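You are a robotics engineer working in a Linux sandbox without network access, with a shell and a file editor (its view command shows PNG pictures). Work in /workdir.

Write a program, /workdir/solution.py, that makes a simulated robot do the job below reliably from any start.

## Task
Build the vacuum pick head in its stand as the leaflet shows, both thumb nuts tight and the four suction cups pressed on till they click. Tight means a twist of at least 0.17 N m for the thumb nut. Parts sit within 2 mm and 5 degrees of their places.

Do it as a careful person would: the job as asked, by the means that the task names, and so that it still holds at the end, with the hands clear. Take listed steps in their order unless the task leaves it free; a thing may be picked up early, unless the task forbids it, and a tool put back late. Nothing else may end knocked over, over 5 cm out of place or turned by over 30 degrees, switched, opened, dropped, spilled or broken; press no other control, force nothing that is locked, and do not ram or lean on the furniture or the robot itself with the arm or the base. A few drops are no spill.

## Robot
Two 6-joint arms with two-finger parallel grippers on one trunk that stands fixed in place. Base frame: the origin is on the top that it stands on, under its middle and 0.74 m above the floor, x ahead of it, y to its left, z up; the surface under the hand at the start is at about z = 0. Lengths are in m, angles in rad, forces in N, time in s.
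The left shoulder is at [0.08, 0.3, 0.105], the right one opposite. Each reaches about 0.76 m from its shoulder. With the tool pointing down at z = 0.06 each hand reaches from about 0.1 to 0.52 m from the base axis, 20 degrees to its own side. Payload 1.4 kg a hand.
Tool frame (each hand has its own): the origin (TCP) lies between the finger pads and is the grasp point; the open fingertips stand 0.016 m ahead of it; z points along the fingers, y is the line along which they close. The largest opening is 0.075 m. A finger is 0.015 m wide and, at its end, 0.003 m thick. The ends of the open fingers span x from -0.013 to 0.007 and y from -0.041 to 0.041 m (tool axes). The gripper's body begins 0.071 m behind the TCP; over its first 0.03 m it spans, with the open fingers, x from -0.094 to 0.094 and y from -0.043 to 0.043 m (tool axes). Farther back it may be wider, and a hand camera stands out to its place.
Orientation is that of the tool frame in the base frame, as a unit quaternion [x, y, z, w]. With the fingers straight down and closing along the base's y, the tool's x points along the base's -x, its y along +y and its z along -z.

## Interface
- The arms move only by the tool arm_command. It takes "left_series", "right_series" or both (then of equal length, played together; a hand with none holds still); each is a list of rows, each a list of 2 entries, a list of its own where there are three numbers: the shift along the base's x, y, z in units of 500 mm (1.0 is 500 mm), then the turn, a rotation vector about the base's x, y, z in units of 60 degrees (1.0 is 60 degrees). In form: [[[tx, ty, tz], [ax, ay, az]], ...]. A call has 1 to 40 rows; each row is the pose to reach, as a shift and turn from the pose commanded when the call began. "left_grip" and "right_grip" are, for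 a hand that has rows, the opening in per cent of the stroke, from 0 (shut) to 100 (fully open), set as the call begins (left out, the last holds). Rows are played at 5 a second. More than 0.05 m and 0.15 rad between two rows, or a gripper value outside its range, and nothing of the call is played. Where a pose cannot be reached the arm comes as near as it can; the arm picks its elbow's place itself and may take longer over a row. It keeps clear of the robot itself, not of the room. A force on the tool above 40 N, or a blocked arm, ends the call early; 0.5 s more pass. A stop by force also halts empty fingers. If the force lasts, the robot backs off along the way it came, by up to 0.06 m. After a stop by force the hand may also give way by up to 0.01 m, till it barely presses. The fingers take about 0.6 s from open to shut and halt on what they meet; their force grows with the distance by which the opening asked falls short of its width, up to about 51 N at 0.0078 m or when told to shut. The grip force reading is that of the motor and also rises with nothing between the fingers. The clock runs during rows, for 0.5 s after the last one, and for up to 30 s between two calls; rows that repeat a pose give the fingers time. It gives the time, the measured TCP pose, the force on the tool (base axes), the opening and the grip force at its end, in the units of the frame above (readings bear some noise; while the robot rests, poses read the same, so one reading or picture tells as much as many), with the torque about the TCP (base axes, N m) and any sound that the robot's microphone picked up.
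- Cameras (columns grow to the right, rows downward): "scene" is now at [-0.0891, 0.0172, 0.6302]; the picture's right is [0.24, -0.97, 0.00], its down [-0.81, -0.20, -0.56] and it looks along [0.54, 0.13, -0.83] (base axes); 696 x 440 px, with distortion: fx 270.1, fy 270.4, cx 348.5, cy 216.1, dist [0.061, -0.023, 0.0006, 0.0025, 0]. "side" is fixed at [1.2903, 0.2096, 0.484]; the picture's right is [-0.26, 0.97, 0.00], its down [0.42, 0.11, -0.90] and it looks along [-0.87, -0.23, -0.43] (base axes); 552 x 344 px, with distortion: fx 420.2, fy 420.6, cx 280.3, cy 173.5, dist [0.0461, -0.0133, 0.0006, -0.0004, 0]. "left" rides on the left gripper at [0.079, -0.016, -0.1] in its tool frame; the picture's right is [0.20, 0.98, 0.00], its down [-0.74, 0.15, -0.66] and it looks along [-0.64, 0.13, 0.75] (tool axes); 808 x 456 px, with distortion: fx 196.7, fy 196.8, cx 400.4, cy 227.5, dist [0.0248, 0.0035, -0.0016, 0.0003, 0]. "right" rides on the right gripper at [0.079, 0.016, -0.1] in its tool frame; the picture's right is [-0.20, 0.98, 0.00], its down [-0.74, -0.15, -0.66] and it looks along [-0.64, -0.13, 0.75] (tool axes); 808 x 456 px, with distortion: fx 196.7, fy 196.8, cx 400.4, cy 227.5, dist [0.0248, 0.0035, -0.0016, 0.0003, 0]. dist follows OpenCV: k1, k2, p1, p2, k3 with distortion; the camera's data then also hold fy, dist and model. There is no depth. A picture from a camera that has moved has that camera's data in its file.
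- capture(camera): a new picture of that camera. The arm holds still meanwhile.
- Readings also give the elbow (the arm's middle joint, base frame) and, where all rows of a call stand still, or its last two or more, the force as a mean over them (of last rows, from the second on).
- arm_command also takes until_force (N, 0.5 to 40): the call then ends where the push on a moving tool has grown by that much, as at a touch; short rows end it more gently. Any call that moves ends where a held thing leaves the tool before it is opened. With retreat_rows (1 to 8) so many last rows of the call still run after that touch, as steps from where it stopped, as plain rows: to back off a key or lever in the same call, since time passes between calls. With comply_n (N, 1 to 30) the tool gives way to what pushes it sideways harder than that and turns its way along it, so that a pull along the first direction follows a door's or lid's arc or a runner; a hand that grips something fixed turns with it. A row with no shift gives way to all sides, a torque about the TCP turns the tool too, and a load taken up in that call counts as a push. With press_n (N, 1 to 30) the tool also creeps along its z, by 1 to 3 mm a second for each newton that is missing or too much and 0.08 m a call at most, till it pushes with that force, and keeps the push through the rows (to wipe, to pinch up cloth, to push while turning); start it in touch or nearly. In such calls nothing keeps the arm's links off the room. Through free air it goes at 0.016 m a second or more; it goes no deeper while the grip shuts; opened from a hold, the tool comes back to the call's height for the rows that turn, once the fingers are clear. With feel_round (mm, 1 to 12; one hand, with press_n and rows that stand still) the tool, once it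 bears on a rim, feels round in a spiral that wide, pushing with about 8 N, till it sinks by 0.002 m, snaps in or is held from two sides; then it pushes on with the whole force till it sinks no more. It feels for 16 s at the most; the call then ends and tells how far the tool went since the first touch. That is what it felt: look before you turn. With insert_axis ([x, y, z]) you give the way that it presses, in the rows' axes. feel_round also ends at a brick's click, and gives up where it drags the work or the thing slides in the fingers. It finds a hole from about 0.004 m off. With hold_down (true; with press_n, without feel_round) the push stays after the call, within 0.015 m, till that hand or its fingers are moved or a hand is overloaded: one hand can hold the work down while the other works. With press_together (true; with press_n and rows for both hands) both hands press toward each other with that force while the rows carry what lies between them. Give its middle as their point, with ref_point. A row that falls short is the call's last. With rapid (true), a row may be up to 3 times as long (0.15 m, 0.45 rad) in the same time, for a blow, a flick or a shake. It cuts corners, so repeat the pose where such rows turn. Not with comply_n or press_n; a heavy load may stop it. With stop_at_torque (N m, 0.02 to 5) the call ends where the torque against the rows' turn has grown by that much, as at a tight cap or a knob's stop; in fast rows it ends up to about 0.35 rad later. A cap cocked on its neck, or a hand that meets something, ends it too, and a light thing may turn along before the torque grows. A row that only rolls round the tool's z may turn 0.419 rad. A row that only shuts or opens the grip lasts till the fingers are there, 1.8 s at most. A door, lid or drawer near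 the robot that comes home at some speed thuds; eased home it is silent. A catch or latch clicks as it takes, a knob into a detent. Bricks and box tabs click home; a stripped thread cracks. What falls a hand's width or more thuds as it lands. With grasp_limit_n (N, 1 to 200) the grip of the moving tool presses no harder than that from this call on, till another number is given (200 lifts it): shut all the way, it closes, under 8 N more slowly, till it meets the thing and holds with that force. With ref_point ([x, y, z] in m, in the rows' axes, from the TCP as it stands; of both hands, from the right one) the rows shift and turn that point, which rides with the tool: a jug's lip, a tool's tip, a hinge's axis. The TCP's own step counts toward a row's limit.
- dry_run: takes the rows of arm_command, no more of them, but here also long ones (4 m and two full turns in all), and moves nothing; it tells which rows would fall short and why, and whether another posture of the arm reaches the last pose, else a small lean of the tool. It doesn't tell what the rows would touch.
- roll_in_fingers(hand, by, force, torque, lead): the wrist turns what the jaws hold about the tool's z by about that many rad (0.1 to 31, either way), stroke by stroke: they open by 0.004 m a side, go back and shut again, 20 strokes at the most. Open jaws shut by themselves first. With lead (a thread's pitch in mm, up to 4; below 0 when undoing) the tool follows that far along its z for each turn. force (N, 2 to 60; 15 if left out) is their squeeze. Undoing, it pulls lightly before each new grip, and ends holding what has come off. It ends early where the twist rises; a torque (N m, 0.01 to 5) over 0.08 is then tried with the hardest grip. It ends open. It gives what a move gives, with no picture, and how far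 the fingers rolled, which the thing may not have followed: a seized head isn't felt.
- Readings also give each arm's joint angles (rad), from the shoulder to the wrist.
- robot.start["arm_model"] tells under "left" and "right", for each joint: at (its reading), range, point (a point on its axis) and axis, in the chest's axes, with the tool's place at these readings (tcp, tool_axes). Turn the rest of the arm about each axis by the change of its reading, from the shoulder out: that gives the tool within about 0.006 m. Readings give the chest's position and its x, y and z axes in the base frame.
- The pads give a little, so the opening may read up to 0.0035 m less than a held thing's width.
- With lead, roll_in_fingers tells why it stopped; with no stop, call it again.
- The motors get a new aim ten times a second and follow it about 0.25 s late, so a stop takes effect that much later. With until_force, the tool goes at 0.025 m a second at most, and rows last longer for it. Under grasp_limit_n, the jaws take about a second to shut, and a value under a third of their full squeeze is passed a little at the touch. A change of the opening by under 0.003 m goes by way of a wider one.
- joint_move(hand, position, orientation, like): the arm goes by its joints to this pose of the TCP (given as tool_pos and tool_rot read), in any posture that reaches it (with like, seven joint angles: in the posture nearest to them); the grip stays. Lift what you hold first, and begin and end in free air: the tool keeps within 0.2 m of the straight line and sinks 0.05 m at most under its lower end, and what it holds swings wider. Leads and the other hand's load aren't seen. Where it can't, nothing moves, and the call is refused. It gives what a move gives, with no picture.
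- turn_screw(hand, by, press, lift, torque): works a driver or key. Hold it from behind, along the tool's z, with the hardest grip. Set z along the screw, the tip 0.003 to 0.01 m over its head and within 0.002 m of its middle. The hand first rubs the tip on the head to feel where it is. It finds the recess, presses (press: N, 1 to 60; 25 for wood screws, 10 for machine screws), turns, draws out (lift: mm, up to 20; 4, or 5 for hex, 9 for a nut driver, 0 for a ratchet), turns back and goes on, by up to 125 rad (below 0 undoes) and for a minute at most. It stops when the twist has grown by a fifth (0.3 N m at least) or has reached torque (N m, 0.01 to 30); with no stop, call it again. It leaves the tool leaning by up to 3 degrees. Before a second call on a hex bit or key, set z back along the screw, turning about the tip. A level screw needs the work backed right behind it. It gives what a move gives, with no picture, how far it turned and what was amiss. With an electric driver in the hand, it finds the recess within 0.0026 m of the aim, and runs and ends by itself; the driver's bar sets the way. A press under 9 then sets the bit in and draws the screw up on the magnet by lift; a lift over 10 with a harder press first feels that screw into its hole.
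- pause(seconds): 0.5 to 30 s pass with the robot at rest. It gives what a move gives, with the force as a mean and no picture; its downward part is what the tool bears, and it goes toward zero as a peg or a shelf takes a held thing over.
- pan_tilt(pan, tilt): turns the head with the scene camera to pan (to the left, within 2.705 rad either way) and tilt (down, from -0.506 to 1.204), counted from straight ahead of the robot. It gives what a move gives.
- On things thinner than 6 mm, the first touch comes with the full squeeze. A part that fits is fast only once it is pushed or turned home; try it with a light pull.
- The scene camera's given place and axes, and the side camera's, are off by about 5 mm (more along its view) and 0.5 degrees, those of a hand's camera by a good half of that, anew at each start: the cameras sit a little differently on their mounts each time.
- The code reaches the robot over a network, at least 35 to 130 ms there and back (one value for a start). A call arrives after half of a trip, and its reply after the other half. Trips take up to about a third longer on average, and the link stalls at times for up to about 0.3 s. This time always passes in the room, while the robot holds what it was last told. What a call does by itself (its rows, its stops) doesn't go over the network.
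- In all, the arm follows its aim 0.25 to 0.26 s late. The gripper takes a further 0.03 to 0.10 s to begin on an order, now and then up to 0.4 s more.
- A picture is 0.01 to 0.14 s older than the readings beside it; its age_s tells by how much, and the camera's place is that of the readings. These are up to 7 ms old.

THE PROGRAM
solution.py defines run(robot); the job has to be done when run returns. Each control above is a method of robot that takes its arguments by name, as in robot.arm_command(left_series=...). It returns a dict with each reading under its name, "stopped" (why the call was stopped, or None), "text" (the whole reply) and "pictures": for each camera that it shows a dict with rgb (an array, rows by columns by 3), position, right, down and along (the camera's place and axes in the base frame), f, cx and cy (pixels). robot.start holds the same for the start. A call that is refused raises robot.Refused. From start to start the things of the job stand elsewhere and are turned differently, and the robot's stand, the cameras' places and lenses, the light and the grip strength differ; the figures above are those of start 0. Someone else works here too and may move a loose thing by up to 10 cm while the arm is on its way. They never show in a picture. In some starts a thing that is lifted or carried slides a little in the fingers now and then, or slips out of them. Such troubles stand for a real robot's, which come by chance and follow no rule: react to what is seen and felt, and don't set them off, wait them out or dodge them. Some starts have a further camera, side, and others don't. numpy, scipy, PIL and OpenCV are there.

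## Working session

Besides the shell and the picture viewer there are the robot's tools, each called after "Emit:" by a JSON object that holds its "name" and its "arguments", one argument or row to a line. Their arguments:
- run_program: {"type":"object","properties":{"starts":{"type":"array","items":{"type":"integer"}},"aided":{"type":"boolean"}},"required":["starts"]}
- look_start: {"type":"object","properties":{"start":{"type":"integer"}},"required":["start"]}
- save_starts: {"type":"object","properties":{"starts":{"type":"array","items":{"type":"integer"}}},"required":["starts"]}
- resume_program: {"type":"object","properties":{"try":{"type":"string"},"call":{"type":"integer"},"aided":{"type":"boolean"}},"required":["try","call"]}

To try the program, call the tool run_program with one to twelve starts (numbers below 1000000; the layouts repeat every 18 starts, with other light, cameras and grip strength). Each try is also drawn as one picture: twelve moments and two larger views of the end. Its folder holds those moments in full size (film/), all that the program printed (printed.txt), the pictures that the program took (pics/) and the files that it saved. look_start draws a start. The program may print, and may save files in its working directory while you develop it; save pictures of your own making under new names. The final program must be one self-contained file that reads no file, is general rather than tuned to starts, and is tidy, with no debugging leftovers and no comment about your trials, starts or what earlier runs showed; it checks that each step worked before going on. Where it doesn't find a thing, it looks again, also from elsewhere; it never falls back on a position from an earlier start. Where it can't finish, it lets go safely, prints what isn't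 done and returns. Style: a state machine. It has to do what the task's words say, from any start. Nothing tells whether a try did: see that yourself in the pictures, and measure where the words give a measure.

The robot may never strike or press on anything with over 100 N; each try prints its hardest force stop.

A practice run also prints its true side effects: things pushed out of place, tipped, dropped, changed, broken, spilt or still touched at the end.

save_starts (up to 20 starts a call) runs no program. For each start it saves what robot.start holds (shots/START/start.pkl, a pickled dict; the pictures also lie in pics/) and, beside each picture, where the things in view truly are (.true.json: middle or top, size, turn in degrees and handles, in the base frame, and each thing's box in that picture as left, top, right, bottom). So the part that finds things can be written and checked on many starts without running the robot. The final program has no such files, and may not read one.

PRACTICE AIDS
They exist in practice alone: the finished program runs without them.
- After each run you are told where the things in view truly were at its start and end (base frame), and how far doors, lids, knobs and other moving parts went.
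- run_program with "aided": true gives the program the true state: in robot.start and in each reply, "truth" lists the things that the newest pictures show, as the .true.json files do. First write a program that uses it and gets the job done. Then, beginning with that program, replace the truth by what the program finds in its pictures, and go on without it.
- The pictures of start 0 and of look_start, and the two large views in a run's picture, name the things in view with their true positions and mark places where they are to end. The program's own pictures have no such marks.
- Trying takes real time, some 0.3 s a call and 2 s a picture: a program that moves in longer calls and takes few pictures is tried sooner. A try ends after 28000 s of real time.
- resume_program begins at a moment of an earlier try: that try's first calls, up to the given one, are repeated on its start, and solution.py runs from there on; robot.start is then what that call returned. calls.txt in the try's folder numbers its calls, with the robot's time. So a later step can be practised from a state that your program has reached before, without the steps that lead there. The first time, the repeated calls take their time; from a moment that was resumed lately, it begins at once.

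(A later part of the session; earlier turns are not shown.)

```bash
cd /workdir/dev; cat p_geom.py p_things.py p_arm.py
```

```text
import cv2
import numpy as np
from scipy.spatial import ConvexHull
from scipy.spatial.transform import Rotation

MM = 0.001
DEG = np.pi / 180
UP = np.array([0.0, 0.0, 1.0])


# ---------------------------------------------------------------- poses

def rot_x(a):
    c, s = np.cos(a), np.sin(a)
    return np.array([[1, 0, 0], [0, c, -s], [0, s, c]])


def rot_y(a):
    c, s = np.cos(a), np.sin(a)
    return np.array([[c, 0, s], [0, 1, 0], [-s, 0, c]])


def rot_z(a):
    c, s = np.cos(a), np.sin(a)
    return np.array([[c, -s, 0], [s, c, 0], [0, 0, 1]])


def rot_of(vector):
    return cv2.Rodrigues(np.array(vector, float))[0]


def vector_of(R):
    return Rotation.from_matrix(R).as_rotvec()


def pose(R=None, p=(0, 0, 0)):
    T = np.eye(4)
    if R is not None:
        T[:3, :3] = R
    T[:3, 3] = p
    return T


def flat_pose(x, y, yaw, z=0.0):
    return pose(rot_z(yaw), (x, y, z))


def small_pose(twist):
    """Pose of a shift (first three numbers) and a rotation vector (last three)."""
    return pose(rot_of(twist[3:]), twist[:3])


def inverse(T):
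    return pose(T[:3, :3].T, -T[:3, :3].T @ T[:3, 3])


def apply(T, points):
    return np.asarray(points, float) @ T[:3, :3].T + T[:3, 3]


def shifted(T, shift):
    return pose(T[:3, :3], T[:3, 3] + shift)


def difference(A, B):
    """Shift and rotation vector, in the outer frame, that take pose B to pose A."""
    return np.r_[A[:3, 3] - B[:3, 3], vector_of(A[:3, :3] @ B[:3, :3].T)]


def yaw_of(T):
    return np.arctan2(T[1, 0], T[0, 0])


def tilt_of(T):
    return np.arccos(np.clip(T[2, 2], -1, 1))


def wrap(angle, period=2 * np.pi):
    return (angle + period / 2) % period - period / 2


def norm(v):
    return float(np.linalg.norm(v))



# ---------------------------------------------------------------- the things of the job (millimetres)

HOLES = (-48, -16, 16, 48)          # stem places along the bar
STUDS = (-88, 88)
STORED = (-75, -25, 25, 75)         # places along the stem block and the peg board
POCKET_FLOOR, BAR_HEIGHT, STUD_HEIGHT = 45, 22, 26
BAR_REST_HEIGHT, PLATE_REST_HEIGHT, BLOCK_HEIGHT, BOARD_HEIGHT = 34, 14, 20, 10
PLATE_HEIGHT, NUT_HEIGHT, CUP_HEIGHT = 8, 16, 22
SPIGOT, FLANGE, STEM_BODY, STEM_TOP = 14, 3, 35, 45


def stand_shape():
    shape = Shape().box((-135, -44.7, 0), (135, 44.7, 7.5), "top foot")
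    for k in (-1, 1):
        inner, outer = k * 70.6, k * 111.5
        lo, hi = sorted((inner, outer))
        shape.box((lo, -26.2, 7.5), (hi, 26.2, POCKET_FLOOR), "side foot")
        shape.box((min(k * 105, outer), -26.2, POCKET_FLOOR), (max(k * 105, outer), 26.2, 54), "")
        shape.line((outer, -26.2, 54), (outer, 26.2, 54)).line((inner, -19, POCKET_FLOOR - 0.5), (inner, 19, POCKET_FLOOR - 0.5))
        for side in (-1, 1):
            shape.box((lo, min(side * 20, side * 26.2), POCKET_FLOOR), (hi, max(side * 20, side * 26.2), 54), "")
            shape.line((inner, side * 26.2, 54), (outer, side * 26.2, 54))
    return shape


def bar_shape():
    shape = Shape().box((-103, -18, 0), (103, 18, 21.6)).turned(0, 0, -26, 0, 16.8, rims="foot")
    for x in HOLES:
        shape.ring(x, 0, 21.6, 6.6)
    for x in STUDS:
        shape.turned(x, 0, 21.6, 46.8, 3.8, rims="top")
    return shape


def plate_shape():
    shape = Shape().box((-103, -15, 0), (103, 15, 7.5))
    for x in HOLES + STUDS:
        shape.ring(x, 0, 7.5, 6.5 if x in HOLES else 4.5)
    return shape


def rest_shape(length, width, inner, height):
    shape = Shape().box((-length, -width, 0), (length, width, 3), "top foot")
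    return shape.box((-length, -width, 3), (-inner, width, height), "top side") \
                .box((inner, -width, 3), (length, width, height), "top side")


def stem_shape():
    shape = Shape(2).turned(0, 0, 0, FLANGE, 9).turned(0, 0, FLANGE, STEM_BODY, 6, rims="top")
    return shape.turned(0, 0, STEM_BODY, 42, 3.6, rims="").ring(0, 0, STEM_TOP, 1.6).turned(0, 0, -SPIGOT, 0, 5, rims="foot")


def cup_shape():
    shape = Shape(2).turned(0, 0, 0, 8, 7.3, rims="foot").turned(0, 0, 10.7, 11.7, 9.9, rims="foot")
    return shape.turned(0, 0, 11.7, 21, 9.3, rims="").turned(0, 0, 21, CUP_HEIGHT, 9.7, rims="top")


def nut_shape():
    return Shape(2).turned(0, 0, 6.4, NUT_HEIGHT, 11.8).ring(0, 0, NUT_HEIGHT, 4).turned(0, 0, 0, 6.4, 7.4, rims="foot")


def leaflet_shape():
    """A leaning sheet on an easel; its printed side looks along -y."""
    shape = Shape(8)
    corners = [(-210, -96, 2), (210, -96, 2), (210, 40, 265), (-210, 40, 265)]
    for a, b in zip(corners, corners[1:] + corners[:1]):
        shape.line(a, b, (0, -0.89, 0.46), (0, -0.89, 0.46))
    for k in range(8):
        shape.box((-212, -96 + 17 * k, 0), (212, 100, 33.5 * (k + 1)), "")
    return shape


def gripper_shape(width):
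    """The gripper in the tool's frame, with the outline that its own camera sees of the fingers."""
    shape = Shape(2.5).hull([(x, y, z) for x in (-90, 9) for y in (-62, 62) for z in (-60, -100)])
    shape.hull([(x, y, z) for x in (-80, -8) for y in (-36, 36) for z in (-90, -200)])
    tip = [(7, 0, 16), (-3.1, 0, 16), (7, 2, 15.5), (-3.1, 1.5, 15.5), (-15.9, 0, 1.5), (-15.9, 3, 1.5)]
    knee = [(7.4, 0, -13.4), (7.4, 6.8, -13.4), (-29, 0, -13.4), (-29, 4, -13.4)]
    root = [(7.8, 0, -48.2), (7.8, 21.5, -48.2), (8, 0, -66), (8, 24, -66), (-78, 0, -66), (-78, 24, -66)]
    for side in (-1, 1):
        def spread(points):
            return [(x, side * (y + width / MM / 2), z) for x, y, z in points]
        shape.hull(spread(tip + knee)).hull(spread(knee + root))
        for edge in ([(7, 2, 15), (7.4, 6.8, -13.4), (7.8, 21, -48.2)], [(-3.1, -0.2, 16), (-15.9, -0.3, 1.5), (-50, 1.9, -37)],
                     [(4.7, 0, 16), (5.9, 1.5, 16)]):
            for a, b in zip(spread(edge), spread(edge[1:])):
                shape.line(a, b, (1, 0, 0), (1, 0, 0))
    return shape


SHAPES = {
    "stand": stand_shape(), "bar": bar_shape(), "plate": plate_shape(), "stem": stem_shape(), "cup": cup_shape(),
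    "nut": nut_shape(), "leaflet": leaflet_shape(),
    "bar rest": rest_shape(85, 30, 65, BAR_REST_HEIGHT), "plate rest": rest_shape(75, 25, 65, PLATE_REST_HEIGHT),
    "block": Shape().box((-100, -20, 0), (100, 20, BLOCK_HEIGHT - 0.4)),
    "board": Shape().box((-100, -20, 0), (100, 20, BOARD_HEIGHT - 0.4)),
}

# What lies on each thing at the start: kind, place along it, height.
LOADS = {
    "stand": [], "leaflet": [], "nut": [],
    "bar rest": [("bar", 0, BAR_REST_HEIGHT)],
    "plate rest": [("plate", 0, PLATE_REST_HEIGHT)],
    "block": [("stem", x, BLOCK_HEIGHT) for x in STORED],
    "board": [("cup", x, BOARD_HEIGHT) for x in STORED],
}

SIZES = {"leaflet": 0.35, "stem": 0.045, "cup": 0.025, "nut": 0.02}             # metres from a thing's origin
WEIGHTS = {"bar": 4.4, "plate": 1.0, "stem": 0.3, "cup": 0.0, "nut": 0.3}      # newtons


def place(x, z):
    return pose(p=(x * MM, 0, z * MM))


# ---------------------------------------------------------------- the arms' geometry

SIDE = {"left": -1, "right": 1}
LOW = np.array([-2.583, -1.536, 0.035, -1.536, 0.035, -2.059])
HIGH = np.array([3.019, 2.059, 3.054, 1.536, 3.107, 2.059])
UPPER_ARM, FOREARM, WRIST = 0.264, np.array([0.245, 0, 0.06]), 0.074
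TCP_FROM_WRIST = np.array([0.044, 0, 0.1663])
FLANGE_AXES = np.array([[0, 0, 1.0], [0, 1, 0], [-1, 0, 0]])
STROKE = 0.075


def base_of(side):
    return np.array([0.06, -0.3 * SIDE[side], 0.0])


def chain(side, q):
    """Shoulder, elbow, wrist joint, wrist centre and the tool's pose at these joint angles."""
    s = SIDE[side]
    R = rot_z(s * q[0])
    shoulder = base_of(side) + R @ (0.02, 0, 0.105)
    R = R @ rot_y(q[1])
    elbow = shoulder + R[:, 2] * UPPER_ARM
    R = R @ rot_y(q[2] - np.pi / 2)
    wrist = elbow + R @ FOREARM
    R = R @ rot_y(q[3])
    centre = wrist + R[:, 0] * WRIST
    R = R @ rot_z(-s * (q[4] - np.pi / 2)) @ rot_x(s * q[5]) @ FLANGE_AXES
    return shoulder, elbow, wrist, centre, pose(R, centre + R @ TCP_FROM_WRIST)


def forward(side, q):
    return chain(side, q)[-1]


def joints_for(side, T, margin=0.0):
    """Joint angles that give this tool pose and keep so far from their limits, or None."""
    s = SIDE[side]
    centre = T[:3, 3] - T[:3, :3] @ TCP_FROM_WRIST - base_of(side) - (0, 0, 0.105)
    yaw = np.arctan2(centre[1], centre[0])
    M = rot_z(-yaw) @ T[:3, :3] @ FLANGE_AXES.T
    dip = np.arctan2(-M[2, 0], M[0, 0])
    out, up = np.hypot(centre[0], centre[1]) - 0.02 - WRIST * np.cos(dip), centre[2] + WRIST * np.sin(dip)
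    fore = norm(FOREARM)
    cosine = (out ** 2 + up ** 2 - UPPER_ARM ** 2 - fore ** 2) / (2 * UPPER_ARM * fore)
    if abs(cosine) > 0.999:
        return None
    bend = np.arccos(cosine)
    q1 = np.arctan2(out, up) - np.arctan2(fore * np.sin(bend), UPPER_ARM + fore * np.cos(bend))
    q2 = bend + np.arctan2(FOREARM[2], FOREARM[0])
    q = np.array([s * yaw, q1, q2, wrap(dip - q1 - q2 + np.pi / 2), np.pi / 2 - s * np.arcsin(np.clip(M[1, 0], -1, 1)),
                  s * np.arctan2(-M[1, 2], M[1, 1])])
    return q if (q > LOW + margin).all() and (q < HIGH - margin).all() and bend > 3 * margin else None


def jacobian(side, q):
    T = forward(side, q)
    return np.column_stack([difference(forward(side, q + 1e-5 * e), T) * 1e5 for e in np.eye(6)])


def own_torques(side, q):
    """Roughly what the joints bear of the arm's own weight."""
    *joints, centre, T = chain(side, q)
    out = rot_z(SIDE[side] * q[0])[:, 0]
    masses = [(joints[1], 1.1), (joints[2], 0.95), (centre, 0.4), (apply(T, (-0.04, 0, -0.1)), 0.75)]
    return np.r_[0, [-9.81 * sum(m * (p - joint) @ out for p, m in masses[k:]) for k, joint in enumerate(joints)], 0, 0]


def tool_axes(yaw, pitch):
    """Fingers that close level and lean from straight down by the pitch, in the direction of the yaw."""
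    return rot_z(yaw) @ rot_y(-pitch) @ np.diag([-1.0, 1, -1])


def camera_mount(side):
    s = SIDE[side]
    u, _, vt = np.linalg.svd([[-0.2029 * s, -0.7386, -0.6429], [0.9792, -0.153 * s, -0.1333 * s], [0, -0.6566, 0.7542]])
    return pose(u @ vt, (0.0788, 0.0163 * s, -0.1002))


# Balls (x, y, z, radius in millimetres) that fill a finger, with y from its pad, and the rest of the gripper.
FINGER_BALLS = MM * np.array([
    (5.5, 1, 14.5, 1.5), (-2, 1, 14.5, 1.5), (4.5, 2, 6, 2.5), (-2, 2, 6, 2), (-9, 2, 6, 2), (4, 3, -4, 3), (-7, 3, -4, 3),
    (-18, 2.5, -4, 2.5), (3.5, 4, -15, 4), (-11, 4, -15, 4), (-26, 3, -15, 3), (1, 7, -30, 7), (-18, 6, -30, 6),
    (-38, 5, -30, 5), (-3, 11, -48, 11), (-25, 10, -48, 10), (-52, 8, -48, 8), (-4, 12, -64, 12), (-35, 12, -64, 12),
    (-68, 12, -64, 12)])
BODY_BALLS = MM * np.array(
    [(x, y, -80, 18) for x in (-74, -42, -9) for y in (-28, 0, 28)] + [(-44, 0, z, 34) for z in (-112, -140, -168)]
    + [(5, 3, -112, 8), (25, 7, -110, 8), (45, 10, -108, 8), (63, 13, -106, 8), (84, 17, -106, 16)])


def gripper_balls(side, width):
    fingers = FINGER_BALLS + (0, width / 2, 0, 0)
    return np.vstack([fingers, fingers * (1, -1, 1, 1), BODY_BALLS * (1, SIDE[side], 1, 1)])


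def balls_along(a, b, radius, count):
    return np.c_[np.linspace(a, b, count), np.full(count, radius)]


def moved_balls(T, balls):
    return np.c_[apply(T, balls[:, :3]), balls[:, 3]]


def arm_balls(side, q, width):
    """Balls that fill the foot and upper arm, the forearm, and the gripper."""
    shoulder, elbow, wrist, centre, T = chain(side, q)
    foot = balls_along(base_of(side) + 0.02 * UP, base_of(side) + 0.09 * UP, 0.045, 3)
    upper = np.vstack([foot, balls_along(shoulder, elbow, 0.04, 7)])
    fore = np.vstack([balls_along(elbow, wrist, 0.045, 7), balls_along(wrist, centre, 0.038, 3)])
    return upper, fore, moved_balls(T, gripper_balls(side, width))


MAST_BALLS = np.vstack([balls_along((0, 0, 0), (0, 0, 0.02), 0.05, 2), balls_along((0, 0, 0.03), (-0.16, 0, 0.55), 0.028, 16)])


def gap_between(balls, others):
    distance = np.linalg.norm(balls[:, None, :3] - others[None, :, :3], axis=2)
    return (distance - balls[:, 3:] - others[:, 3]).min()
```

```bash
cd /workdir/dev; cat p_world.py p_hand.py
```

```text
# ---------------------------------------------------------------- what is believed about the world

def spread_of(shift, turn, height=None, tilt=None):
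    """Standard deviations of a pose's six errors, from millimetres and degrees."""
    height, tilt = shift if height is None else height, turn if tilt is None else tilt
    return np.array([shift * MM, shift * MM, height * MM, tilt * DEG, tilt * DEG, turn * DEG])


class Belief:
    """Mean and covariance of all the small errors: those of the arms, the cameras and the things' places."""

    def __init__(self):
        self.x, self.cov = np.zeros(0), np.zeros((0, 0))

    def add(self, spread):
        slot = len(self.x) + np.arange(len(spread))
        self.x, self.cov = np.pad(self.x, (0, len(spread))), np.pad(self.cov, (0, len(spread)))
        self.loosen(slot, spread)
        return slot

    def loosen(self, slot, spread):
        self.cov[slot, slot] += np.square(spread)

    def fade(self, slot, keep, spread):
        """Keeps only this share of what is known of these errors, whose usual size is the spread."""
        self.x[slot] *= keep
        self.cov[slot, :] *= keep
        self.cov[:, slot] *= keep
        self.loosen(slot, np.sqrt(1 - keep ** 2) * np.asarray(spread))


class Thing:
    """A thing that stands on the table (no parent), lies on another thing or is held by a hand."""

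    def __init__(self, belief, kind, parent, local, spread):
        self.belief, self.kind, self.slot = belief, kind, belief.add(np.zeros(6))
        self.put(parent, local, spread)

    @property
    def shape(self):
        return SHAPES[self.kind]

    def put(self, parent, local, spread):
        self.parent, self.local = parent, local
        self.belief.fade(self.slot, 0, spread)

    def pose_on_parent(self, x=None):
        return self.local @ small_pose((self.belief.x if x is None else x)[self.slot])

    def pose(self, x=None):
        local = self.pose_on_parent(x)
        return local if self.parent is None else self.parent.pose(x) @ local

    def root(self):
        return self.parent.root() if isinstance(self.parent, Thing) else self

    def balls(self):
        """Balls that fill the thing, in its own frame."""
        balls = [(x, y, z, r) for x, y, z0, z1, r in self.shape.cylinders for z in np.linspace(min(z0 + r, z1), max(z1 - r, z0), 3)]
        for lo, hi in self.shape.boxes:
            r = min(hi - lo) / 2
            balls += [(x, y, lo[2] + r, r) for x in np.linspace(lo[0] + r, hi[0] - r, 12) for y in (lo[1] + r, hi[1] - r)]
        return np.array(balls)


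class World:
    """The things and the hands, and what the pictures tell about their places."""

    def __init__(self, robot):
        self.robot, self.belief, self.things = robot, Belief(), []
        self.reply = robot.start
        self.hands = {side: Hand(self, side) for side in SIDE}

    def all(self, kind):
        return [thing for thing in self.things if thing.kind == kind]

    def one(self, kind):
        return next(iter(self.all(kind)), None)

    def add(self, kind, parent, local, spread):
        self.things.append(Thing(self.belief, kind, parent, local, spread))
        return self.things[-1]

    def other(self, hand):
        return self.hands["left" if hand.side == "right" else "right"]

    def call(self, name, **arguments):
        self.reply = getattr(self.robot, name)(**arguments)
        for hand in self.hands.values():
            hand.read(self.reply)
        return self.reply

    def view(self, camera):
        return View(self.robot.capture(camera=camera)["pictures"][camera])

    def hide_robot(self, view, camera, but=None):
        for hand in self.hands.values():
            balls = arm_balls(hand.side, hand.q, hand.width)
            view.hide_balls(moved_balls(inverse(camera), balls[0] if hand is but else np.vstack(balls)))
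        view.hide_balls(moved_balls(inverse(camera), MAST_BALLS))

    def look(self, hand):
        """Takes a picture with the hand's camera and corrects the belief by it."""
        view = self.view(hand.side)
        hand.read_camera(view)
        self.hide_robot(view, hand.camera(), but=hand)
        return Sight(self, hand, view)

    def solids(self, but=()):
        """The things that stand still, for working out clearances."""
        return [(thing.shape, inverse(thing.pose()), SIZES.get(thing.kind, 0.15))
                for thing in self.things if thing not in but and not isinstance(thing.parent, Hand)]


class Sight:
    """One picture of a hand's camera, fitted to the things near it."""

    def __init__(self, world, hand, view):
        self.view, belief = view, world.belief
        eye = hand.camera()[:3, 3]
        self.things = [t for t in world.things if norm(t.pose()[:3, 3] - eye) < 0.5 and t.parent is not world.other(hand)]
        shapes = [thing.shape for thing in self.things] + [gripper_shape(hand.width)]
        used = [k for k, thing in enumerate(self.things) if thing.kind != "leaflet"]
        groups = [world.things.index(thing.root()) for thing in self.things] + [-1]
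        slots = [hand.slots]
        for thing in self.things:
            while isinstance(thing, Thing):
                slots.append(thing.slot)
                thing = thing.parent

        def poses_of(x):
            tool = inverse(hand.mount(x))
            known = {hand: tool, None: tool @ inverse(hand.pose(x))}

            def seen(thing):
                if thing not in known:
                    known[thing] = seen(thing.parent) @ thing.pose_on_parent(x)
                return known[thing]
            return [seen(thing) for thing in self.things] + [tool]

        self.fit = Fit(view, shapes, poses_of, belief.x, belief.cov, used, groups, np.unique(np.concatenate(slots)))
        belief.x, belief.cov = self.fit.x, self.fit.cov

    def support(self, *things):
        """The share of these things' outline that was found, and the number of points in view."""
        share, found = self.fit.support([k for k, thing in enumerate(self.things) if thing in things])
        return share, found / max(share, 1e-6)

# ---------------------------------------------------------------- moving a hand

OFFSET_SPREAD = np.array([0.012, 0.012, 0.012, 0.03, 0.035, 0.06])      # of the motors' zeros
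WANDER_SPREAD = np.array([0.0015, 0.0013, 0.0013, 0.004, 0.0025, 0.0025])   # of what changes with the posture
BACKLASH = np.array([0.002, 0, 0, 0, 0.002, 0.0025])
STIFFNESS = np.array([80.0, 80, 80, 10, 10, 10])
FRICTION = np.array([0.0048, 0.0055, 0.003, 0.0085, 0.0117, 0.0107])    # as the lag that overcomes it
LOADED_FRICTION = np.array([0.0017, 0.0017, 0.0018, 0.007, 0.007, 0.007])     # the same, for each N m
SCATTER = np.array([0.002, 0.003, 0.0045, 0.0035, 0.002, 0.002])        # of where a joint comes to rest
JOINT_SETS = [np.flatnonzero(bits) for bits in np.mgrid[(slice(2),) * 6].reshape(6, -1).T[1:]]


class Trouble(Exception):
    """A step that didn't work."""


class Lag:
    """What has been learnt of each soft joint's bias and friction, beyond their usual values."""

    def __init__(self):
        self.state = np.zeros((6, 2))
        self.cov = np.tile(np.diag([0.003, 0.002]) ** 2, (6, 1, 1))

    def fade(self, keep):
        self.state *= keep
        self.cov = keep ** 2 * self.cov + (1 - keep ** 2) * Lag().cov

    def learn(self, joint, direction, miss):
        row, cov = np.array([1, direction]), self.cov[joint]
        gain = cov @ row / (row @ cov @ row + SCATTER[joint] ** 2)
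        self.state[joint] += gain * np.clip(miss, -0.012, 0.012)
        self.cov[joint] = cov - np.outer(gain, row @ cov)


class Hand:
    """One arm: where it truly is, and moves that make up for its soft joints."""

    def __init__(self, world, side):
        self.world, self.side, belief = world, side, world.belief
        self.foot_slot = belief.add(spread_of(3, 0.1, 2, 0.9))
        self.offset_slot, self.wander_slot = belief.add(OFFSET_SPREAD), belief.add(WANDER_SPREAD)
        self.mount_slot = belief.add(spread_of(2.3, 0.25))
        self.slots = np.r_[self.foot_slot, self.offset_slot, self.wander_slot, self.mount_slot]
        self.nominal_mount = camera_mount(side)
        self.q, self.slack = np.delete(world.reply[side + "_joint angles"], 2), np.zeros(6)
        self.aim, self.aim_known, self.lag = self.q.copy(), False, Lag()
        self.held, self.weight = None, 0.0
        self.read(world.reply)

    # Where it is.

    def read(self, reply):
        self.width, self.force = reply[self.side + "_width"], np.array(reply[self.side + "_contact_force"])
        self.moment = np.array(reply[self.side + "_moment"])
        q = np.delete(reply[self.side + "_joint angles"], 2)
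        J = jacobian(self.side, q)[:3]
        miss = reply[self.side + "_tool_pos"] - forward(self.side, q)[:3, 3]
        self.set_joints(q + J.T @ np.linalg.solve(J @ J.T + 0.01 * np.eye(3), miss))

    def read_camera(self, view):
        q = joints_for(self.side, view.told @ inverse(self.nominal_mount), -0.1)
        if q is not None and np.abs(q - self.q).max() < 0.05:
            self.set_joints(q)

    def set_joints(self, q):
        step, belief = np.abs(q - self.q).max(), self.world.belief
        self.slack = np.clip(self.slack - (q - self.q), -BACKLASH, BACKLASH)
        belief.fade(self.wander_slot, np.exp(-step / 0.1), WANDER_SPREAD)
        belief.loosen(self.offset_slot, 0.3 * WANDER_SPREAD * np.sqrt(step))
        self.lag.fade(np.exp(-step / 1.5))
        self.q = q

    def errors(self, x):
        x = self.world.belief.x if x is None else x
        base = pose(p=base_of(self.side))
        return base @ small_pose(x[self.foot_slot]) @ inverse(base), x[self.offset_slot] + x[self.wander_slot]

    def pose(self, x=None):
        foot, offsets = self.errors(x)
        return foot @ forward(self.side, self.q + self.slack + offsets)

    def pose_at(self, q):
        foot, offsets = self.errors(None)
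        return foot @ forward(self.side, q + offsets)

    def joints_to(self, T, margin=0.02):
        """The readings at which the tool truly has this pose, or None."""
        foot, offsets = self.errors(None)
        q = joints_for(self.side, inverse(foot) @ T, margin - 0.1)
        if q is None or (q - offsets < LOW + margin).any() or (q - offsets > HIGH - margin).any() or q[2] < 0.3 + 2 * margin:
            return None
        return q - offsets

    def mount(self, x=None):
        return self.nominal_mount @ small_pose((self.world.belief.x if x is None else x)[self.mount_slot])

    def camera(self):
        return self.pose() @ self.mount()

    def calibrate(self, view):
        """Finds how the camera sits on the gripper from the outline of the open fingers."""
        belief = self.world.belief
        fit = Fit(view, [gripper_shape(self.width)], lambda x: [inverse(self.mount(x))], belief.x, belief.cov,
                  active=self.mount_slot)
        if fit.support()[0] > 0.7:
            belief.x, belief.cov = fit.x, fit.cov
        return fit.support()[0] > 0.7

    def slopes(self, point, q=None):
        """How a point of the tool shifts, and the tool turns, with each joint."""
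        q = (self.q if q is None else q) + self.errors(None)[1]
        J, lever = jacobian(self.side, q), forward(self.side, q)[:3, :3] @ point
        return np.vstack([J[:3] + np.cross(J[3:].T, lever).T, J[3:]])

    def miss(self, T, points):
        """How far these points of the tool are from where they would be at pose T."""
        return apply(self.pose(), points) - apply(T, points)

    # How it moves.

    def leads(self, q, effort=None):
        """How far each aim must lead its joint to bear the load and give an effort, and to overcome friction."""
        torques = np.zeros(6) if effort is None else effort.copy()
        if self.weight:
            torques += self.weight * self.slopes(self.held.pose_on_parent()[:3, 3], q)[2]
        friction = FRICTION + LOADED_FRICTION * np.abs(torques + own_torques(self.side, q))
        return torques / STIFFNESS + self.lag.state[:, 0], friction + self.lag.state[:, 1]

    def take_command(self):
        """Makes the pose that the arm is commanded to known exactly."""
        T = forward(self.side, self.aim)
        self.world.call("joint_move", hand=self.side, position=T[:3, 3].tolist(),
                        orientation=Rotation.from_matrix(T[:3, :3]).as_quat().tolist(), like=np.insert(self.aim, 2, 0).tolist())
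        self.aim_known = True

    def rows(self, aims):
        start = forward(self.side, self.aim)
        steps = [difference(forward(self.side, aim), start) for aim in aims]
        return [[(s[:3] / 0.5).tolist(), (s[3:] / (60 * DEG)).tolist()] for s in steps]

    def send(self, aims, width=None, **options):
        """Plays these aims of the joints as rows; says whether all of them were played."""
        fine, last = [], self.aim
        for aim in aims:
            aim = np.clip(aim, LOW + 0.005, HIGH - 0.005)
            aim[2] = max(aim[2], 0.27)
            step = difference(forward(self.side, aim), forward(self.side, last))
            count = int(max(norm(step[:3]) / 0.042, norm(step[3:]) / 0.13)) + 1
            fine += list(np.linspace(last, aim, count + 1)[1:])
            last = aim
        if width is not None:
            options[self.side + "_grip"] = float(np.clip(100 * width / STROKE, 0, 100))
        for first in range(0, len(fine), 40):
            options[self.side + "_series"] = self.rows(fine[first:first + 40])
            reply = self.world.call("arm_command", **options)
            self.aim = fine[first:first + 40][-1]
            if reply["stopped"] or "out of reach" in reply["text"]:
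                self.aim, self.aim_known = self.q.copy(), False
                return False
        return True

    def follow(self, path, hold=2, learn=True, effort=None, **options):
        """Leads the joints along a path of readings, each aim ahead of its joint by the friction."""
        start, last, aims = self.q, self.q + self.slack, []
        bias, friction = self.leads(self.q, effort)
        direction = np.clip((self.aim - self.q - bias) / friction, -0.8, 0.8)
        travel, slack = np.zeros(6), self.slack
        for q in path:
            step = q - last
            direction = np.clip(direction + step / 0.0005, -1, 1)
            travel = np.where(step * travel >= 0, travel + step, step)
            slack = np.clip(slack - step, -BACKLASH, BACKLASH)
            bias, friction = self.leads(q, effort)
            aims.append(q - slack + bias + friction * direction)
            last = q
        if not self.send(aims + aims[-1:] * hold, **options):
            return False
        for j in np.flatnonzero(np.abs(travel) > 0.0015) if learn else ():
            side = np.sign(travel[j])
            miss = self.aim[j] - self.q[j] - bias[j] - friction[j] * side
            if (self.q[j] - start[j]) * side > 0.005 or miss * side > 0:
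                self.lag.learn(j, side, miss)
        return True

    def line(self, T, speed=0.04):
        """Readings along the straight way to a true pose."""
        start = self.pose()
        way = difference(T, start)
        count = int(max(norm(way[:3]) / (0.2 * speed), norm(way[3:]) / 0.1)) + 1
        path = [self.joints_to(pose(rot_of(t * way[3:]) @ start[:3, :3], start[:3, 3] + t * way[:3]), 0.0)
                for t in np.linspace(0, 1, count + 1)[1:]]
        if any(q is None for q in path):
            raise Trouble("a pose is out of reach")
        return path

    def move(self, T, speed=0.04, **options):
        return self.follow(self.line(T, speed), **options)

    def nudge(self, T, points, height=0.4, lever=0.04, **options):
        """A short move towards pose T by just those joints that bring these points of the tool nearest to their places.

        An error in height counts by the given share, and one in angle as if at the lever's end."""
        weights = np.tile([1, 1, height], len(points)) / np.sqrt(len(points))
        slopes = [self.slopes(point) for point in points]
        A = np.vstack([weights[:, None] * np.vstack([J[:3] for J in slopes]), lever * slopes[0][3:]])
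        wanted = np.r_[-weights * self.miss(T, points).ravel(), lever * difference(T, self.pose())[3:]]
        scatter, options_left = ((A * SCATTER) ** 2).sum(0), []
        for joints in JOINT_SETS:
            step = np.zeros(6)
            step[joints] = np.linalg.solve(A[:, joints].T @ A[:, joints] + 0.0003 * np.eye(len(joints)), A[:, joints].T @ wanted)
            options_left.append((norm(A @ step - wanted) ** 2 + 0.6 * scatter[joints].sum(), step))
        step = min(options_left, key=lambda option: option[0])[1]
        return self.follow([self.q + self.slack + step], hold=1, **options)

    def off(self, T, points, height=0.4):
        return np.linalg.norm(self.miss(T, points) * (1, 1, height), axis=1).max()

    def settle(self, T, points, tolerance, tries=5, height=0.4):
        """Moves in free air till these points of the tool are within the tolerance of their places at pose T."""
        for _ in range(tries):
            if self.off(T, points, height) < tolerance:
                return True
            self.nudge(T, points, height)
        return self.off(T, points, height) < tolerance

    def grip(self, width, force=200, rows=4):
        self.send([self.aim] * rows, width, grasp_limit_n=force)
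```

```bash
cd /workdir/dev; cat p_plan.py p_grasp.py p_job.py
```

```text
# ---------------------------------------------------------------- clearances and ways

PARKED = {"left": np.array([-1.75, 0, 1.5, 1.3, np.pi / 2, 0]), "right": np.array([0, -0.7, 2.0, 1.3, np.pi / 2, 0])}
WALL_BEHIND_STAND = 0.515


class Room:
    """What one hand has to keep clear of, with the other arm where it is or else parked."""

    def __init__(self, hand, but=(), parked=False):
        world = hand.world
        self.hand, other = hand, world.other(hand)
        self.solids = world.solids(but)
        self.fixed = np.vstack([MAST_BALLS, *arm_balls(other.side, PARKED[other.side] if parked else other.q, other.width)])
        self.foot, self.offsets = hand.errors(None)
        self.wall = None
        if world.one("leaflet") and world.one("stand"):
            stand = world.one("stand").pose()
            back = stand[:3, 1] * np.sign(stand[:3, 1] @ (world.one("leaflet").pose() - stand)[:3, 3])
            self.wall = np.r_[back, 1], back @ stand[:3, 3] + WALL_BEHIND_STAND

    def gap_to_things(self, balls):
        gap = (balls[:, 2] - balls[:, 3]).min()
        if self.wall:
            gap = min(gap, self.wall[1] - (balls @ self.wall[0]).max())
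        for shape, back, size in self.solids:
            own = moved_balls(back, balls)
            near = np.linalg.norm(own[:, :3], axis=1) - own[:, 3] < size + 0.05
            if near.any():
                gap = min(gap, shape.gaps(own[near]).min() - (0.025 if size > 0.2 else 0))
        return gap

    def gaps(self, q, width, load=None):
        """The least clearance from the things at these readings, and that from the robot's own parts."""
        upper, fore, gripper = (moved_balls(self.foot, b) for b in arm_balls(self.hand.side, q + self.offsets, width))
        if load is not None:
            gripper = np.vstack([gripper, moved_balls(self.hand.pose_at(q), load)])
        moving = np.vstack([upper[5:], fore, gripper])
        return np.array([self.gap_to_things(moving), min(gap_between(gripper, upper), gap_between(moving, self.fixed))])

    def gap(self, q, width, load=None):
        """One figure for both clearances; the robot keeps itself farther from its own parts."""
        things, own = self.gaps(q, width, load)
        return min(things, 0.6 * (own - 0.022))

    def way(self, start, goal, width, load=None):
        """Readings to pass on the way between two postures, or None."""
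        ends = np.array([self.gaps(q, width, load) - 0.002 for q in (start, goal)])
        points = np.array([self.hand.pose_at(q)[:3, 3] for q in (start, goal)])
        rng = np.random.default_rng(1)

        def free(a, b, wanted):
            count = int(np.abs((b - a) * (1, 1, 1, 0.5, 0.4, 0.3)).max() / 0.02) + 2
            for q in rng.permutation(np.linspace(a, b, count)):
                away = np.maximum(np.linalg.norm(self.hand.pose_at(q)[:3, 3] - points, axis=1) - 0.01, 0)
                needed = np.minimum((wanted, 0.032), (ends + np.outer(away, (0.25, 0.03))).min(0))
                if (self.gaps(q, width, load) < needed).any():
                    return False
            return True

        def raised(q, angle):
            return np.clip(q + angle * np.array([0, -1, 0, 0.3, 0, 0]), LOW + 0.05, HIGH - 0.05)

        def lifted(q, height):
            above = self.hand.joints_to(shifted(self.hand.pose_at(q), height * UP), 0.03)
            return raised(q, 2.5 * height) if above is None else above

        routes = [[]] + [[up(start, a * size), up(goal, a * size)] for a in (1, 2, 4) for up, size in ((lifted, 0.03), (raised, 0.13))]
        for _ in range(100):
            middle = raised(start + rng.uniform(0, 1, 6) * (goal - start) + rng.normal(0, 0.25, 6), rng.uniform(0.1, 0.8))
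            routes.append([lifted(start, rng.uniform(0, 0.1)), middle, lifted(goal, rng.uniform(0, 0.1))])
        for wanted in (0.025, 0.012):
            for route in routes:
                stops = [start, *route, goal]
                if all(free(a, b, wanted) for a, b in zip(stops, stops[1:])):
                    return stops[1:]
        return None


def travel(hand, goal, width=None, pace=0.11):
    """Takes the hand, with what it holds, to these readings by a free way."""
    if not hand.aim_known:
        hand.take_command()
    load = None if hand.held is None else moved_balls(hand.held.pose_on_parent(), hand.held.balls())
    stops = Room(hand).way(hand.q, goal, max(hand.width, width or 0), load)
    if stops is None:
        raise Trouble("no free way")
    stops = np.array([hand.q, *stops])
    along = np.r_[0, np.cumsum(np.abs(np.diff(stops, axis=0) * (1.3, 1.3, 1.3, 0.9, 0.9, 0.9)).max(1) + 1e-9)]
    share = np.linspace(0, 1, int(1.25 * along[-1] / pace) + 3)[1:]
    eased = share - 0.15 * np.sin(2 * np.pi * share) * (np.abs(share - 0.5) / 0.5) ** 0.5 / 1.6
    path = np.column_stack([np.interp(eased * along[-1], along, column) for column in stops.T])
    if not hand.follow(list(path), hold=3, width=width):
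        raise Trouble("the arm was stopped on its way")


# ---------------------------------------------------------------- ways to hold the parts

class Grasp:
    """A way to hold a part: where the fingertips pinch it (mm), and how the tool leans and turns on it."""

    def __init__(self, at, width, pitch, yaw=None, roll=0.0, flat=False, cost=0.0):
        self.at, self.width, self.pitch, self.yaw, self.roll = np.array(at) * MM, width * MM, pitch, yaw, roll
        self.flat, self.cost = flat, cost
        self.tip = np.array([1.5 + 5 * np.sin(pitch), 0, 14]) * MM

    def tool(self, part_pose, heading=None, roll=0.0):
        """The tool's pose on the part; on a round part it has the heading, in the base frame, that is given."""
        yaw = heading - yaw_of(part_pose) if self.yaw is None else self.yaw
        R = rot_z(yaw) @ rot_x(roll) @ tool_axes(0, self.pitch)
        return part_pose @ pose(R, self.at - R @ self.tip)


def grasps_for(kind):
    pitches = np.arange(-25, 75, 5) * DEG
    if kind in ("stem", "cup", "nut"):
        height, width = {"stem": (15, 12), "cup": (8.5, 20), "nut": (6, 24)}[kind]
        return [Grasp((0, 0, height), width, pitch, cost=abs(pitch - 10 * DEG)) for pitch in pitches]
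    grasps = []
    width, height = (36, 6) if kind == "bar" else (30, 3)
    for x in (0, -20, 20, -40, 40, -60, 60, -75, 75, -90, 90):
        for yaw in (0, np.pi):
            for roll in np.array([0] if kind == "bar" else [0, -10, 10, -20, 20, -30, 30]) * DEG:
                z = height + 8 * (kind == "bar" and abs(x) > 50)
                grasps += [Grasp((x, 0, z), width, pitch, yaw, roll, True, abs(pitch - 10 * DEG) + abs(x) / 60 + 4 * abs(roll))
                           for pitch in pitches]
    if kind == "bar":
        grasps += [Grasp((x, 0, BAR_HEIGHT + 5), 8, pitch, yaw, cost=2 + abs(pitch) + 0.5 * abs(np.sin(yaw)))
                   for x in STUDS for yaw in np.arange(0, 360, 15) * DEG for pitch in pitches[5:]]
    return sorted(grasps, key=lambda grasp: grasp.cost)


class Station:
    """A place where a hand takes or leaves a part, with the poses that the tool can have there."""

    def __init__(self, hand, part, poses, lift, taking):
        self.hand, self.poses, self.lift, self.taking = hand, poses, lift, taking
        self.room, self.part = Room(hand, but=[part], parked=True), part

    def options(self, grasp):
        """The postures in reach with this grasp, the most comfortable first."""
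        out = self.poses[0][:3, 3] - base_of(self.hand.side)
        headings = [None] if grasp.yaw is not None else np.arctan2(out[1], out[0]) + np.arange(-120, 121, 10) * DEG
        options = []
        for part_pose in self.poses:
            for heading in headings:
                tool = grasp.tool(part_pose, heading, grasp.roll * self.taking)
                low = self.hand.joints_to(tool, 0.05)
                high = None if low is None else self.hand.joints_to(shifted(tool, self.lift * UP), 0.05)
                if high is not None:
                    margin = min(min((q - LOW).min(), (HIGH - q).min()) for q in (low, high))
                    cost = 0.03 / margin + 0.4 / (min(low[2], high[2]) - 0.24) ** 2 + 0.1 * abs(low[5]) + 0.2 * abs(low[4] - np.pi / 2)
                    options.append((cost, part_pose, heading, tool, low, high))
        return sorted(options, key=lambda option: option[0])

    def best(self, grasp, limit):
        """The cost, part pose and heading of the best way to be here with this grasp."""
        best, opening = (np.inf, None, None), grasp.width + SPARE_OPENING
        for cost, part_pose, heading, tool, low, high in self.options(grasp):
            if cost > min(best[0], limit):
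                break
            body = moved_balls(inverse(part_pose) @ tool, gripper_balls(self.hand.side, opening)[2 * len(FINGER_BALLS):])
            gap = min(self.room.gap(low, opening), self.part.shape.gaps(body).min())
            gap = gap if gap < 0.0005 else min(gap, self.room.gap(high, opening))
            if gap > 0.0005 and cost + 0.002 / (gap + 0.001) < best[0]:
                best = cost + 0.002 / (gap + 0.001), part_pose, heading
        return best


class Carry:
    """The best way for one hand to take a part from where it is to one of some poses."""

    def __init__(self, world, part, goals):
        self.cost = np.inf
        for hand in world.hands.values():
            source = Station(hand, part, [part.pose()], LIFT[part.kind], True)
            target = Station(hand, part, goals, HOVER[part.kind], False)
            for grasp in sorted(grasps_for(part.kind), key=lambda g: g.cost):
                if grasp.cost > self.cost:
                    break
                taking = source.best(grasp, self.cost - grasp.cost)
                if grasp.cost + taking[0] < self.cost:
                    leaving = target.best(grasp, self.cost - grasp.cost - taking[0])
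                    if grasp.cost + taking[0] + leaving[0] < self.cost:
                        self.cost, self.hand, self.grasp = grasp.cost + taking[0] + leaving[0], hand, grasp
                        self.take_heading, self.goal, self.leave_heading = taking[2], leaving[1], leaving[2]


SPARE_OPENING = 0.012
LIFT = {"bar": 0.04, "plate": 0.03, "stem": 0.036, "cup": 0.025, "nut": 0.025}
HOVER = {"bar": 0.03, "plate": 0.058, "stem": 0.03, "cup": 0.025, "nut": 0.03}

# ---------------------------------------------------------------- the job

SEARCH_ORDER = ("leaflet", "stand", "plate rest", "board", "block", "bar rest", "nut")


class Job:
    def __init__(self, robot):
        self.world = World(robot)
        self.head_slot = self.world.belief.add(spread_of(6, 0.6))

    def fold(self, hand, goal):
        count = int(np.abs(goal - hand.q).max() / 0.1) + 2
        hand.follow(list(np.linspace(hand.q, goal, count)[1:]), hold=3)

    def prepare(self):
        world = self.world
        for hand in world.hands.values():
            hand.calibrate(View(world.reply["pictures"][hand.side]) if "pictures" in world.reply and hand.side in world.reply["pictures"]
                           else world.view(hand.side))
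        for hand in world.hands.values():
            hand.take_command()
            self.fold(hand, np.r_[hand.q[0], PARKED["right"][1:]])
        self.fold(world.hands["left"], PARKED["left"])
        return "survey"

    def survey(self):
        world = self.world
        world.call("pan_tilt", pan=0.15, tilt=1.03)
        view = world.view("scene")
        world.hide_robot(view, view.told)
        overview = Overview(view, view.told)
        for kind in SEARCH_ORDER:
            found = []
            for score, *guess in overview.candidates(kind, 3):
                at, support = overview.refine(kind, *guess)
                found.append((score + support, score, support, at))
            for total, score, support, at in sorted(found, key=lambda f: -f[0])[:2 if kind == "nut" else 1]:
                print(" ", kind, round(score, 2), round(support, 2), at)
                thing = world.add(kind, None, flat_pose(*at), spread_of(9, 1.0 * (kind != "nut"), 0, 0))
                for load, along, z in LOADS[kind]:
                    world.add(load, thing, place(along, z), spread_of(0.3, 0.3 * (load in ("bar", "plate")), 0, 0))
                overview.cover(kind, flat_pose(*at))
        return "bar"

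    def line_up(self, hand, goal, points, tolerance, looks=4):
        for _ in range(looks):
            self.world.look(hand)
            if hand.off(goal(), points) < tolerance:
                return True
            hand.settle(goal(), points, 0.7 * tolerance)
        return False

    def take(self, part, carry):
        world, hand, grasp = self.world, carry.hand, carry.grasp

        def goal(height=0.0):
            return shifted(grasp.tool(part.pose(), carry.take_heading, grasp.roll), height * UP)
        travel(hand, hand.joints_to(goal(LIFT[part.kind])), grasp.width + SPARE_OPENING)
        world.belief.loosen(part.root().slot, spread_of(2, 1.0 * (part.kind != "nut"), 0, 0))
        world.look(hand)
        hand.settle(goal(LIFT[part.kind] - 0.006), [grasp.tip], 0.002, 2)
        hand.move(goal(0.001))
        self.line_up(hand, goal, [grasp.tip], 0.0012)
        hand.grip(0, GRIP[part.kind], 7)
        world.look(hand)
        local = inverse(hand.pose()) @ part.pose()
        across = local[:3, 1] * np.sign(local[1, 1]) if grasp.flat else np.array([0, 1.0, 0]) - local[1, 2] * local[:3, 2]
        R = rot_of(np.cross(across / norm(across), (0, 1, 0))) @ local[:3, :3]
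        part.put(hand, pose(R, apply(local, grasp.at) * (1, 0, 1) - R @ grasp.at), np.zeros(6))
        hand.held, hand.weight = part, WEIGHTS[part.kind]
        self.loosen_hold(hand, 1.0)
        hand.move(shifted(hand.pose(), LIFT[part.kind] * UP))
        world.look(hand)

    def loosen_hold(self, hand, amount):
        at = inverse(hand.held.pose_on_parent()) @ pose(p=(2 * MM, 0, 6 * MM))
        turned = np.cross(at[:3, 3], at[:3, :3].T).T
        A = np.block([[at[:3, :3], turned], [np.zeros((3, 3)), at[:3, :3]]]) * amount * np.r_[np.array([1, 0.3, 1]) * MM, np.array([0.5, 2, 0.5]) * DEG]
        self.world.belief.cov[np.ix_(hand.held.slot, hand.held.slot)] += A @ A.T

    def holding(self, hand, carry, part_pose):
        """The tool's pose that brings the held part to this pose."""
        local = hand.held.pose_on_parent()
        if carry.leave_heading is not None:
            y = (part_pose @ inverse(local))[:3, 1]
            part_pose = part_pose @ pose(rot_z(carry.leave_heading - np.arctan2(-y[0], y[1])))
        return part_pose @ inverse(local)

    def bring(self, part, carry, parent, local, entry, points):
        world, hand = self.world, carry.hand
        if carry.leave_heading is None and (parent.pose() @ local)[:3, 0] @ carry.goal[:3, 0] < 0:
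            local = local @ pose(rot_z(np.pi))

        def goal(height=0.0):
            return shifted(self.holding(hand, carry, parent.pose() @ local), height * UP)

        def height():
            return (part.pose() - parent.pose() @ local)[2, 3]
        travel(hand, hand.joints_to(goal(HOVER[part.kind])))
        self.loosen_hold(hand, 0.5)
        world.look(hand)
        points = apply(part.pose_on_parent(), np.array(points) * MM)
        hand.move(goal(entry + 0.007))
        world.look(hand)
        hand.nudge(goal(entry + 0.004), points)
        self.line_up(hand, lambda: goal(entry + 0.003), points, 0.0009)
        return goal, height, points, local

    def lower(self, hand, goal, height, points, most=10):
        force = 0
        for _ in range(25):
            before = height()
            down = hand.slopes(points.mean(0))[2]
            hand.move(goal(before - 0.004), 0.02, learn=False, effort=-force * down, hold=1)
            print("   lower", force, round(height() / MM, 1))
            if height() > before - 0.001:
                force += 2
                if height() < 0.002 and force > 2 or force > most:
                    break
        self.world.look(hand)
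        print("  depth", round(height() / MM, 1))

    def release(self, hand, parent, local):
        world, part = self.world, hand.held
        hand.weight = 0.0
        hand.follow([hand.q + hand.slack], hold=0, learn=False)
        hand.grip(hand.width + SPARE_OPENING, 200)
        part.put(parent, local, spread_of(1.5, 1, 3, 2))
        hand.held = None
        world.look(hand)
        hand.move(shifted(hand.pose(), HOVER[part.kind] * UP))
        world.look(hand)
        print("seated", part.kind, world.belief.x[part.slot] * 1000, _truth(world, part))
        part.put(parent, local, spread_of(0.3, 0.15, 0.1, 0.1))

    def fetch(self, part, parent, local):
        goals = [parent.pose() @ local]
        carry = Carry(self.world, part, goals + [goals[0] @ pose(rot_z(np.pi))] * (part.kind in ("bar", "plate")))
        g = carry.grasp
        print("carry", part.kind, carry.hand.side, round(carry.cost, 2), g.at, round(g.pitch / DEG), g.yaw, g.roll, carry.take_heading, carry.leave_heading)
        other = self.world.other(carry.hand)
        if np.abs(other.q - PARKED[other.side]).max() > 0.3:
            travel(other, PARKED[other.side])
        self.take(part, carry)
        return carry

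    def transfer(self, part, parent, local, entry, points):
        carry = self.fetch(part, parent, local)
        goal, height, points, local = self.bring(part, carry, parent, local, entry, points)
        self.lower(carry.hand, goal, height, points)
        self.release(carry.hand, parent, local)

    def bar(self):
        self.transfer(self.world.one("bar"), self.world.one("stand"), place(0, POCKET_FLOOR), 0.010, [(-90, 0, 0), (90, 0, 0)])
        return "stem"

    def stem(self):
        bar = self.world.one("bar")
        stems = [s for s in self.world.all("stem") if s.parent is not bar]
        holes = sorted(HOLES, key=lambda x: -norm((bar.pose() @ place(x, 0))[:3, 3] - self.world.one("block").pose()[:3, 3]))
        self.transfer(stems[0], bar, place(holes[4 - len(stems)], BAR_HEIGHT), SPIGOT * MM, [(0, 0, -SPIGOT)])
        return "stem" if len(stems) > 1 else "plate"

    def plate(self):
        self.transfer(self.world.one("plate"), self.world.one("bar"), place(0, BAR_HEIGHT + FLANGE), 0.042, [(-60, 0, 0), (60, 0, 0)])
        return None


GRIP = {"bar": 200, "plate": 200, "stem": 30, "cup": 25, "nut": 30}


def run(robot):
    job, state = Job(robot), "prepare"
    while state:
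        state = getattr(job, state)()
```

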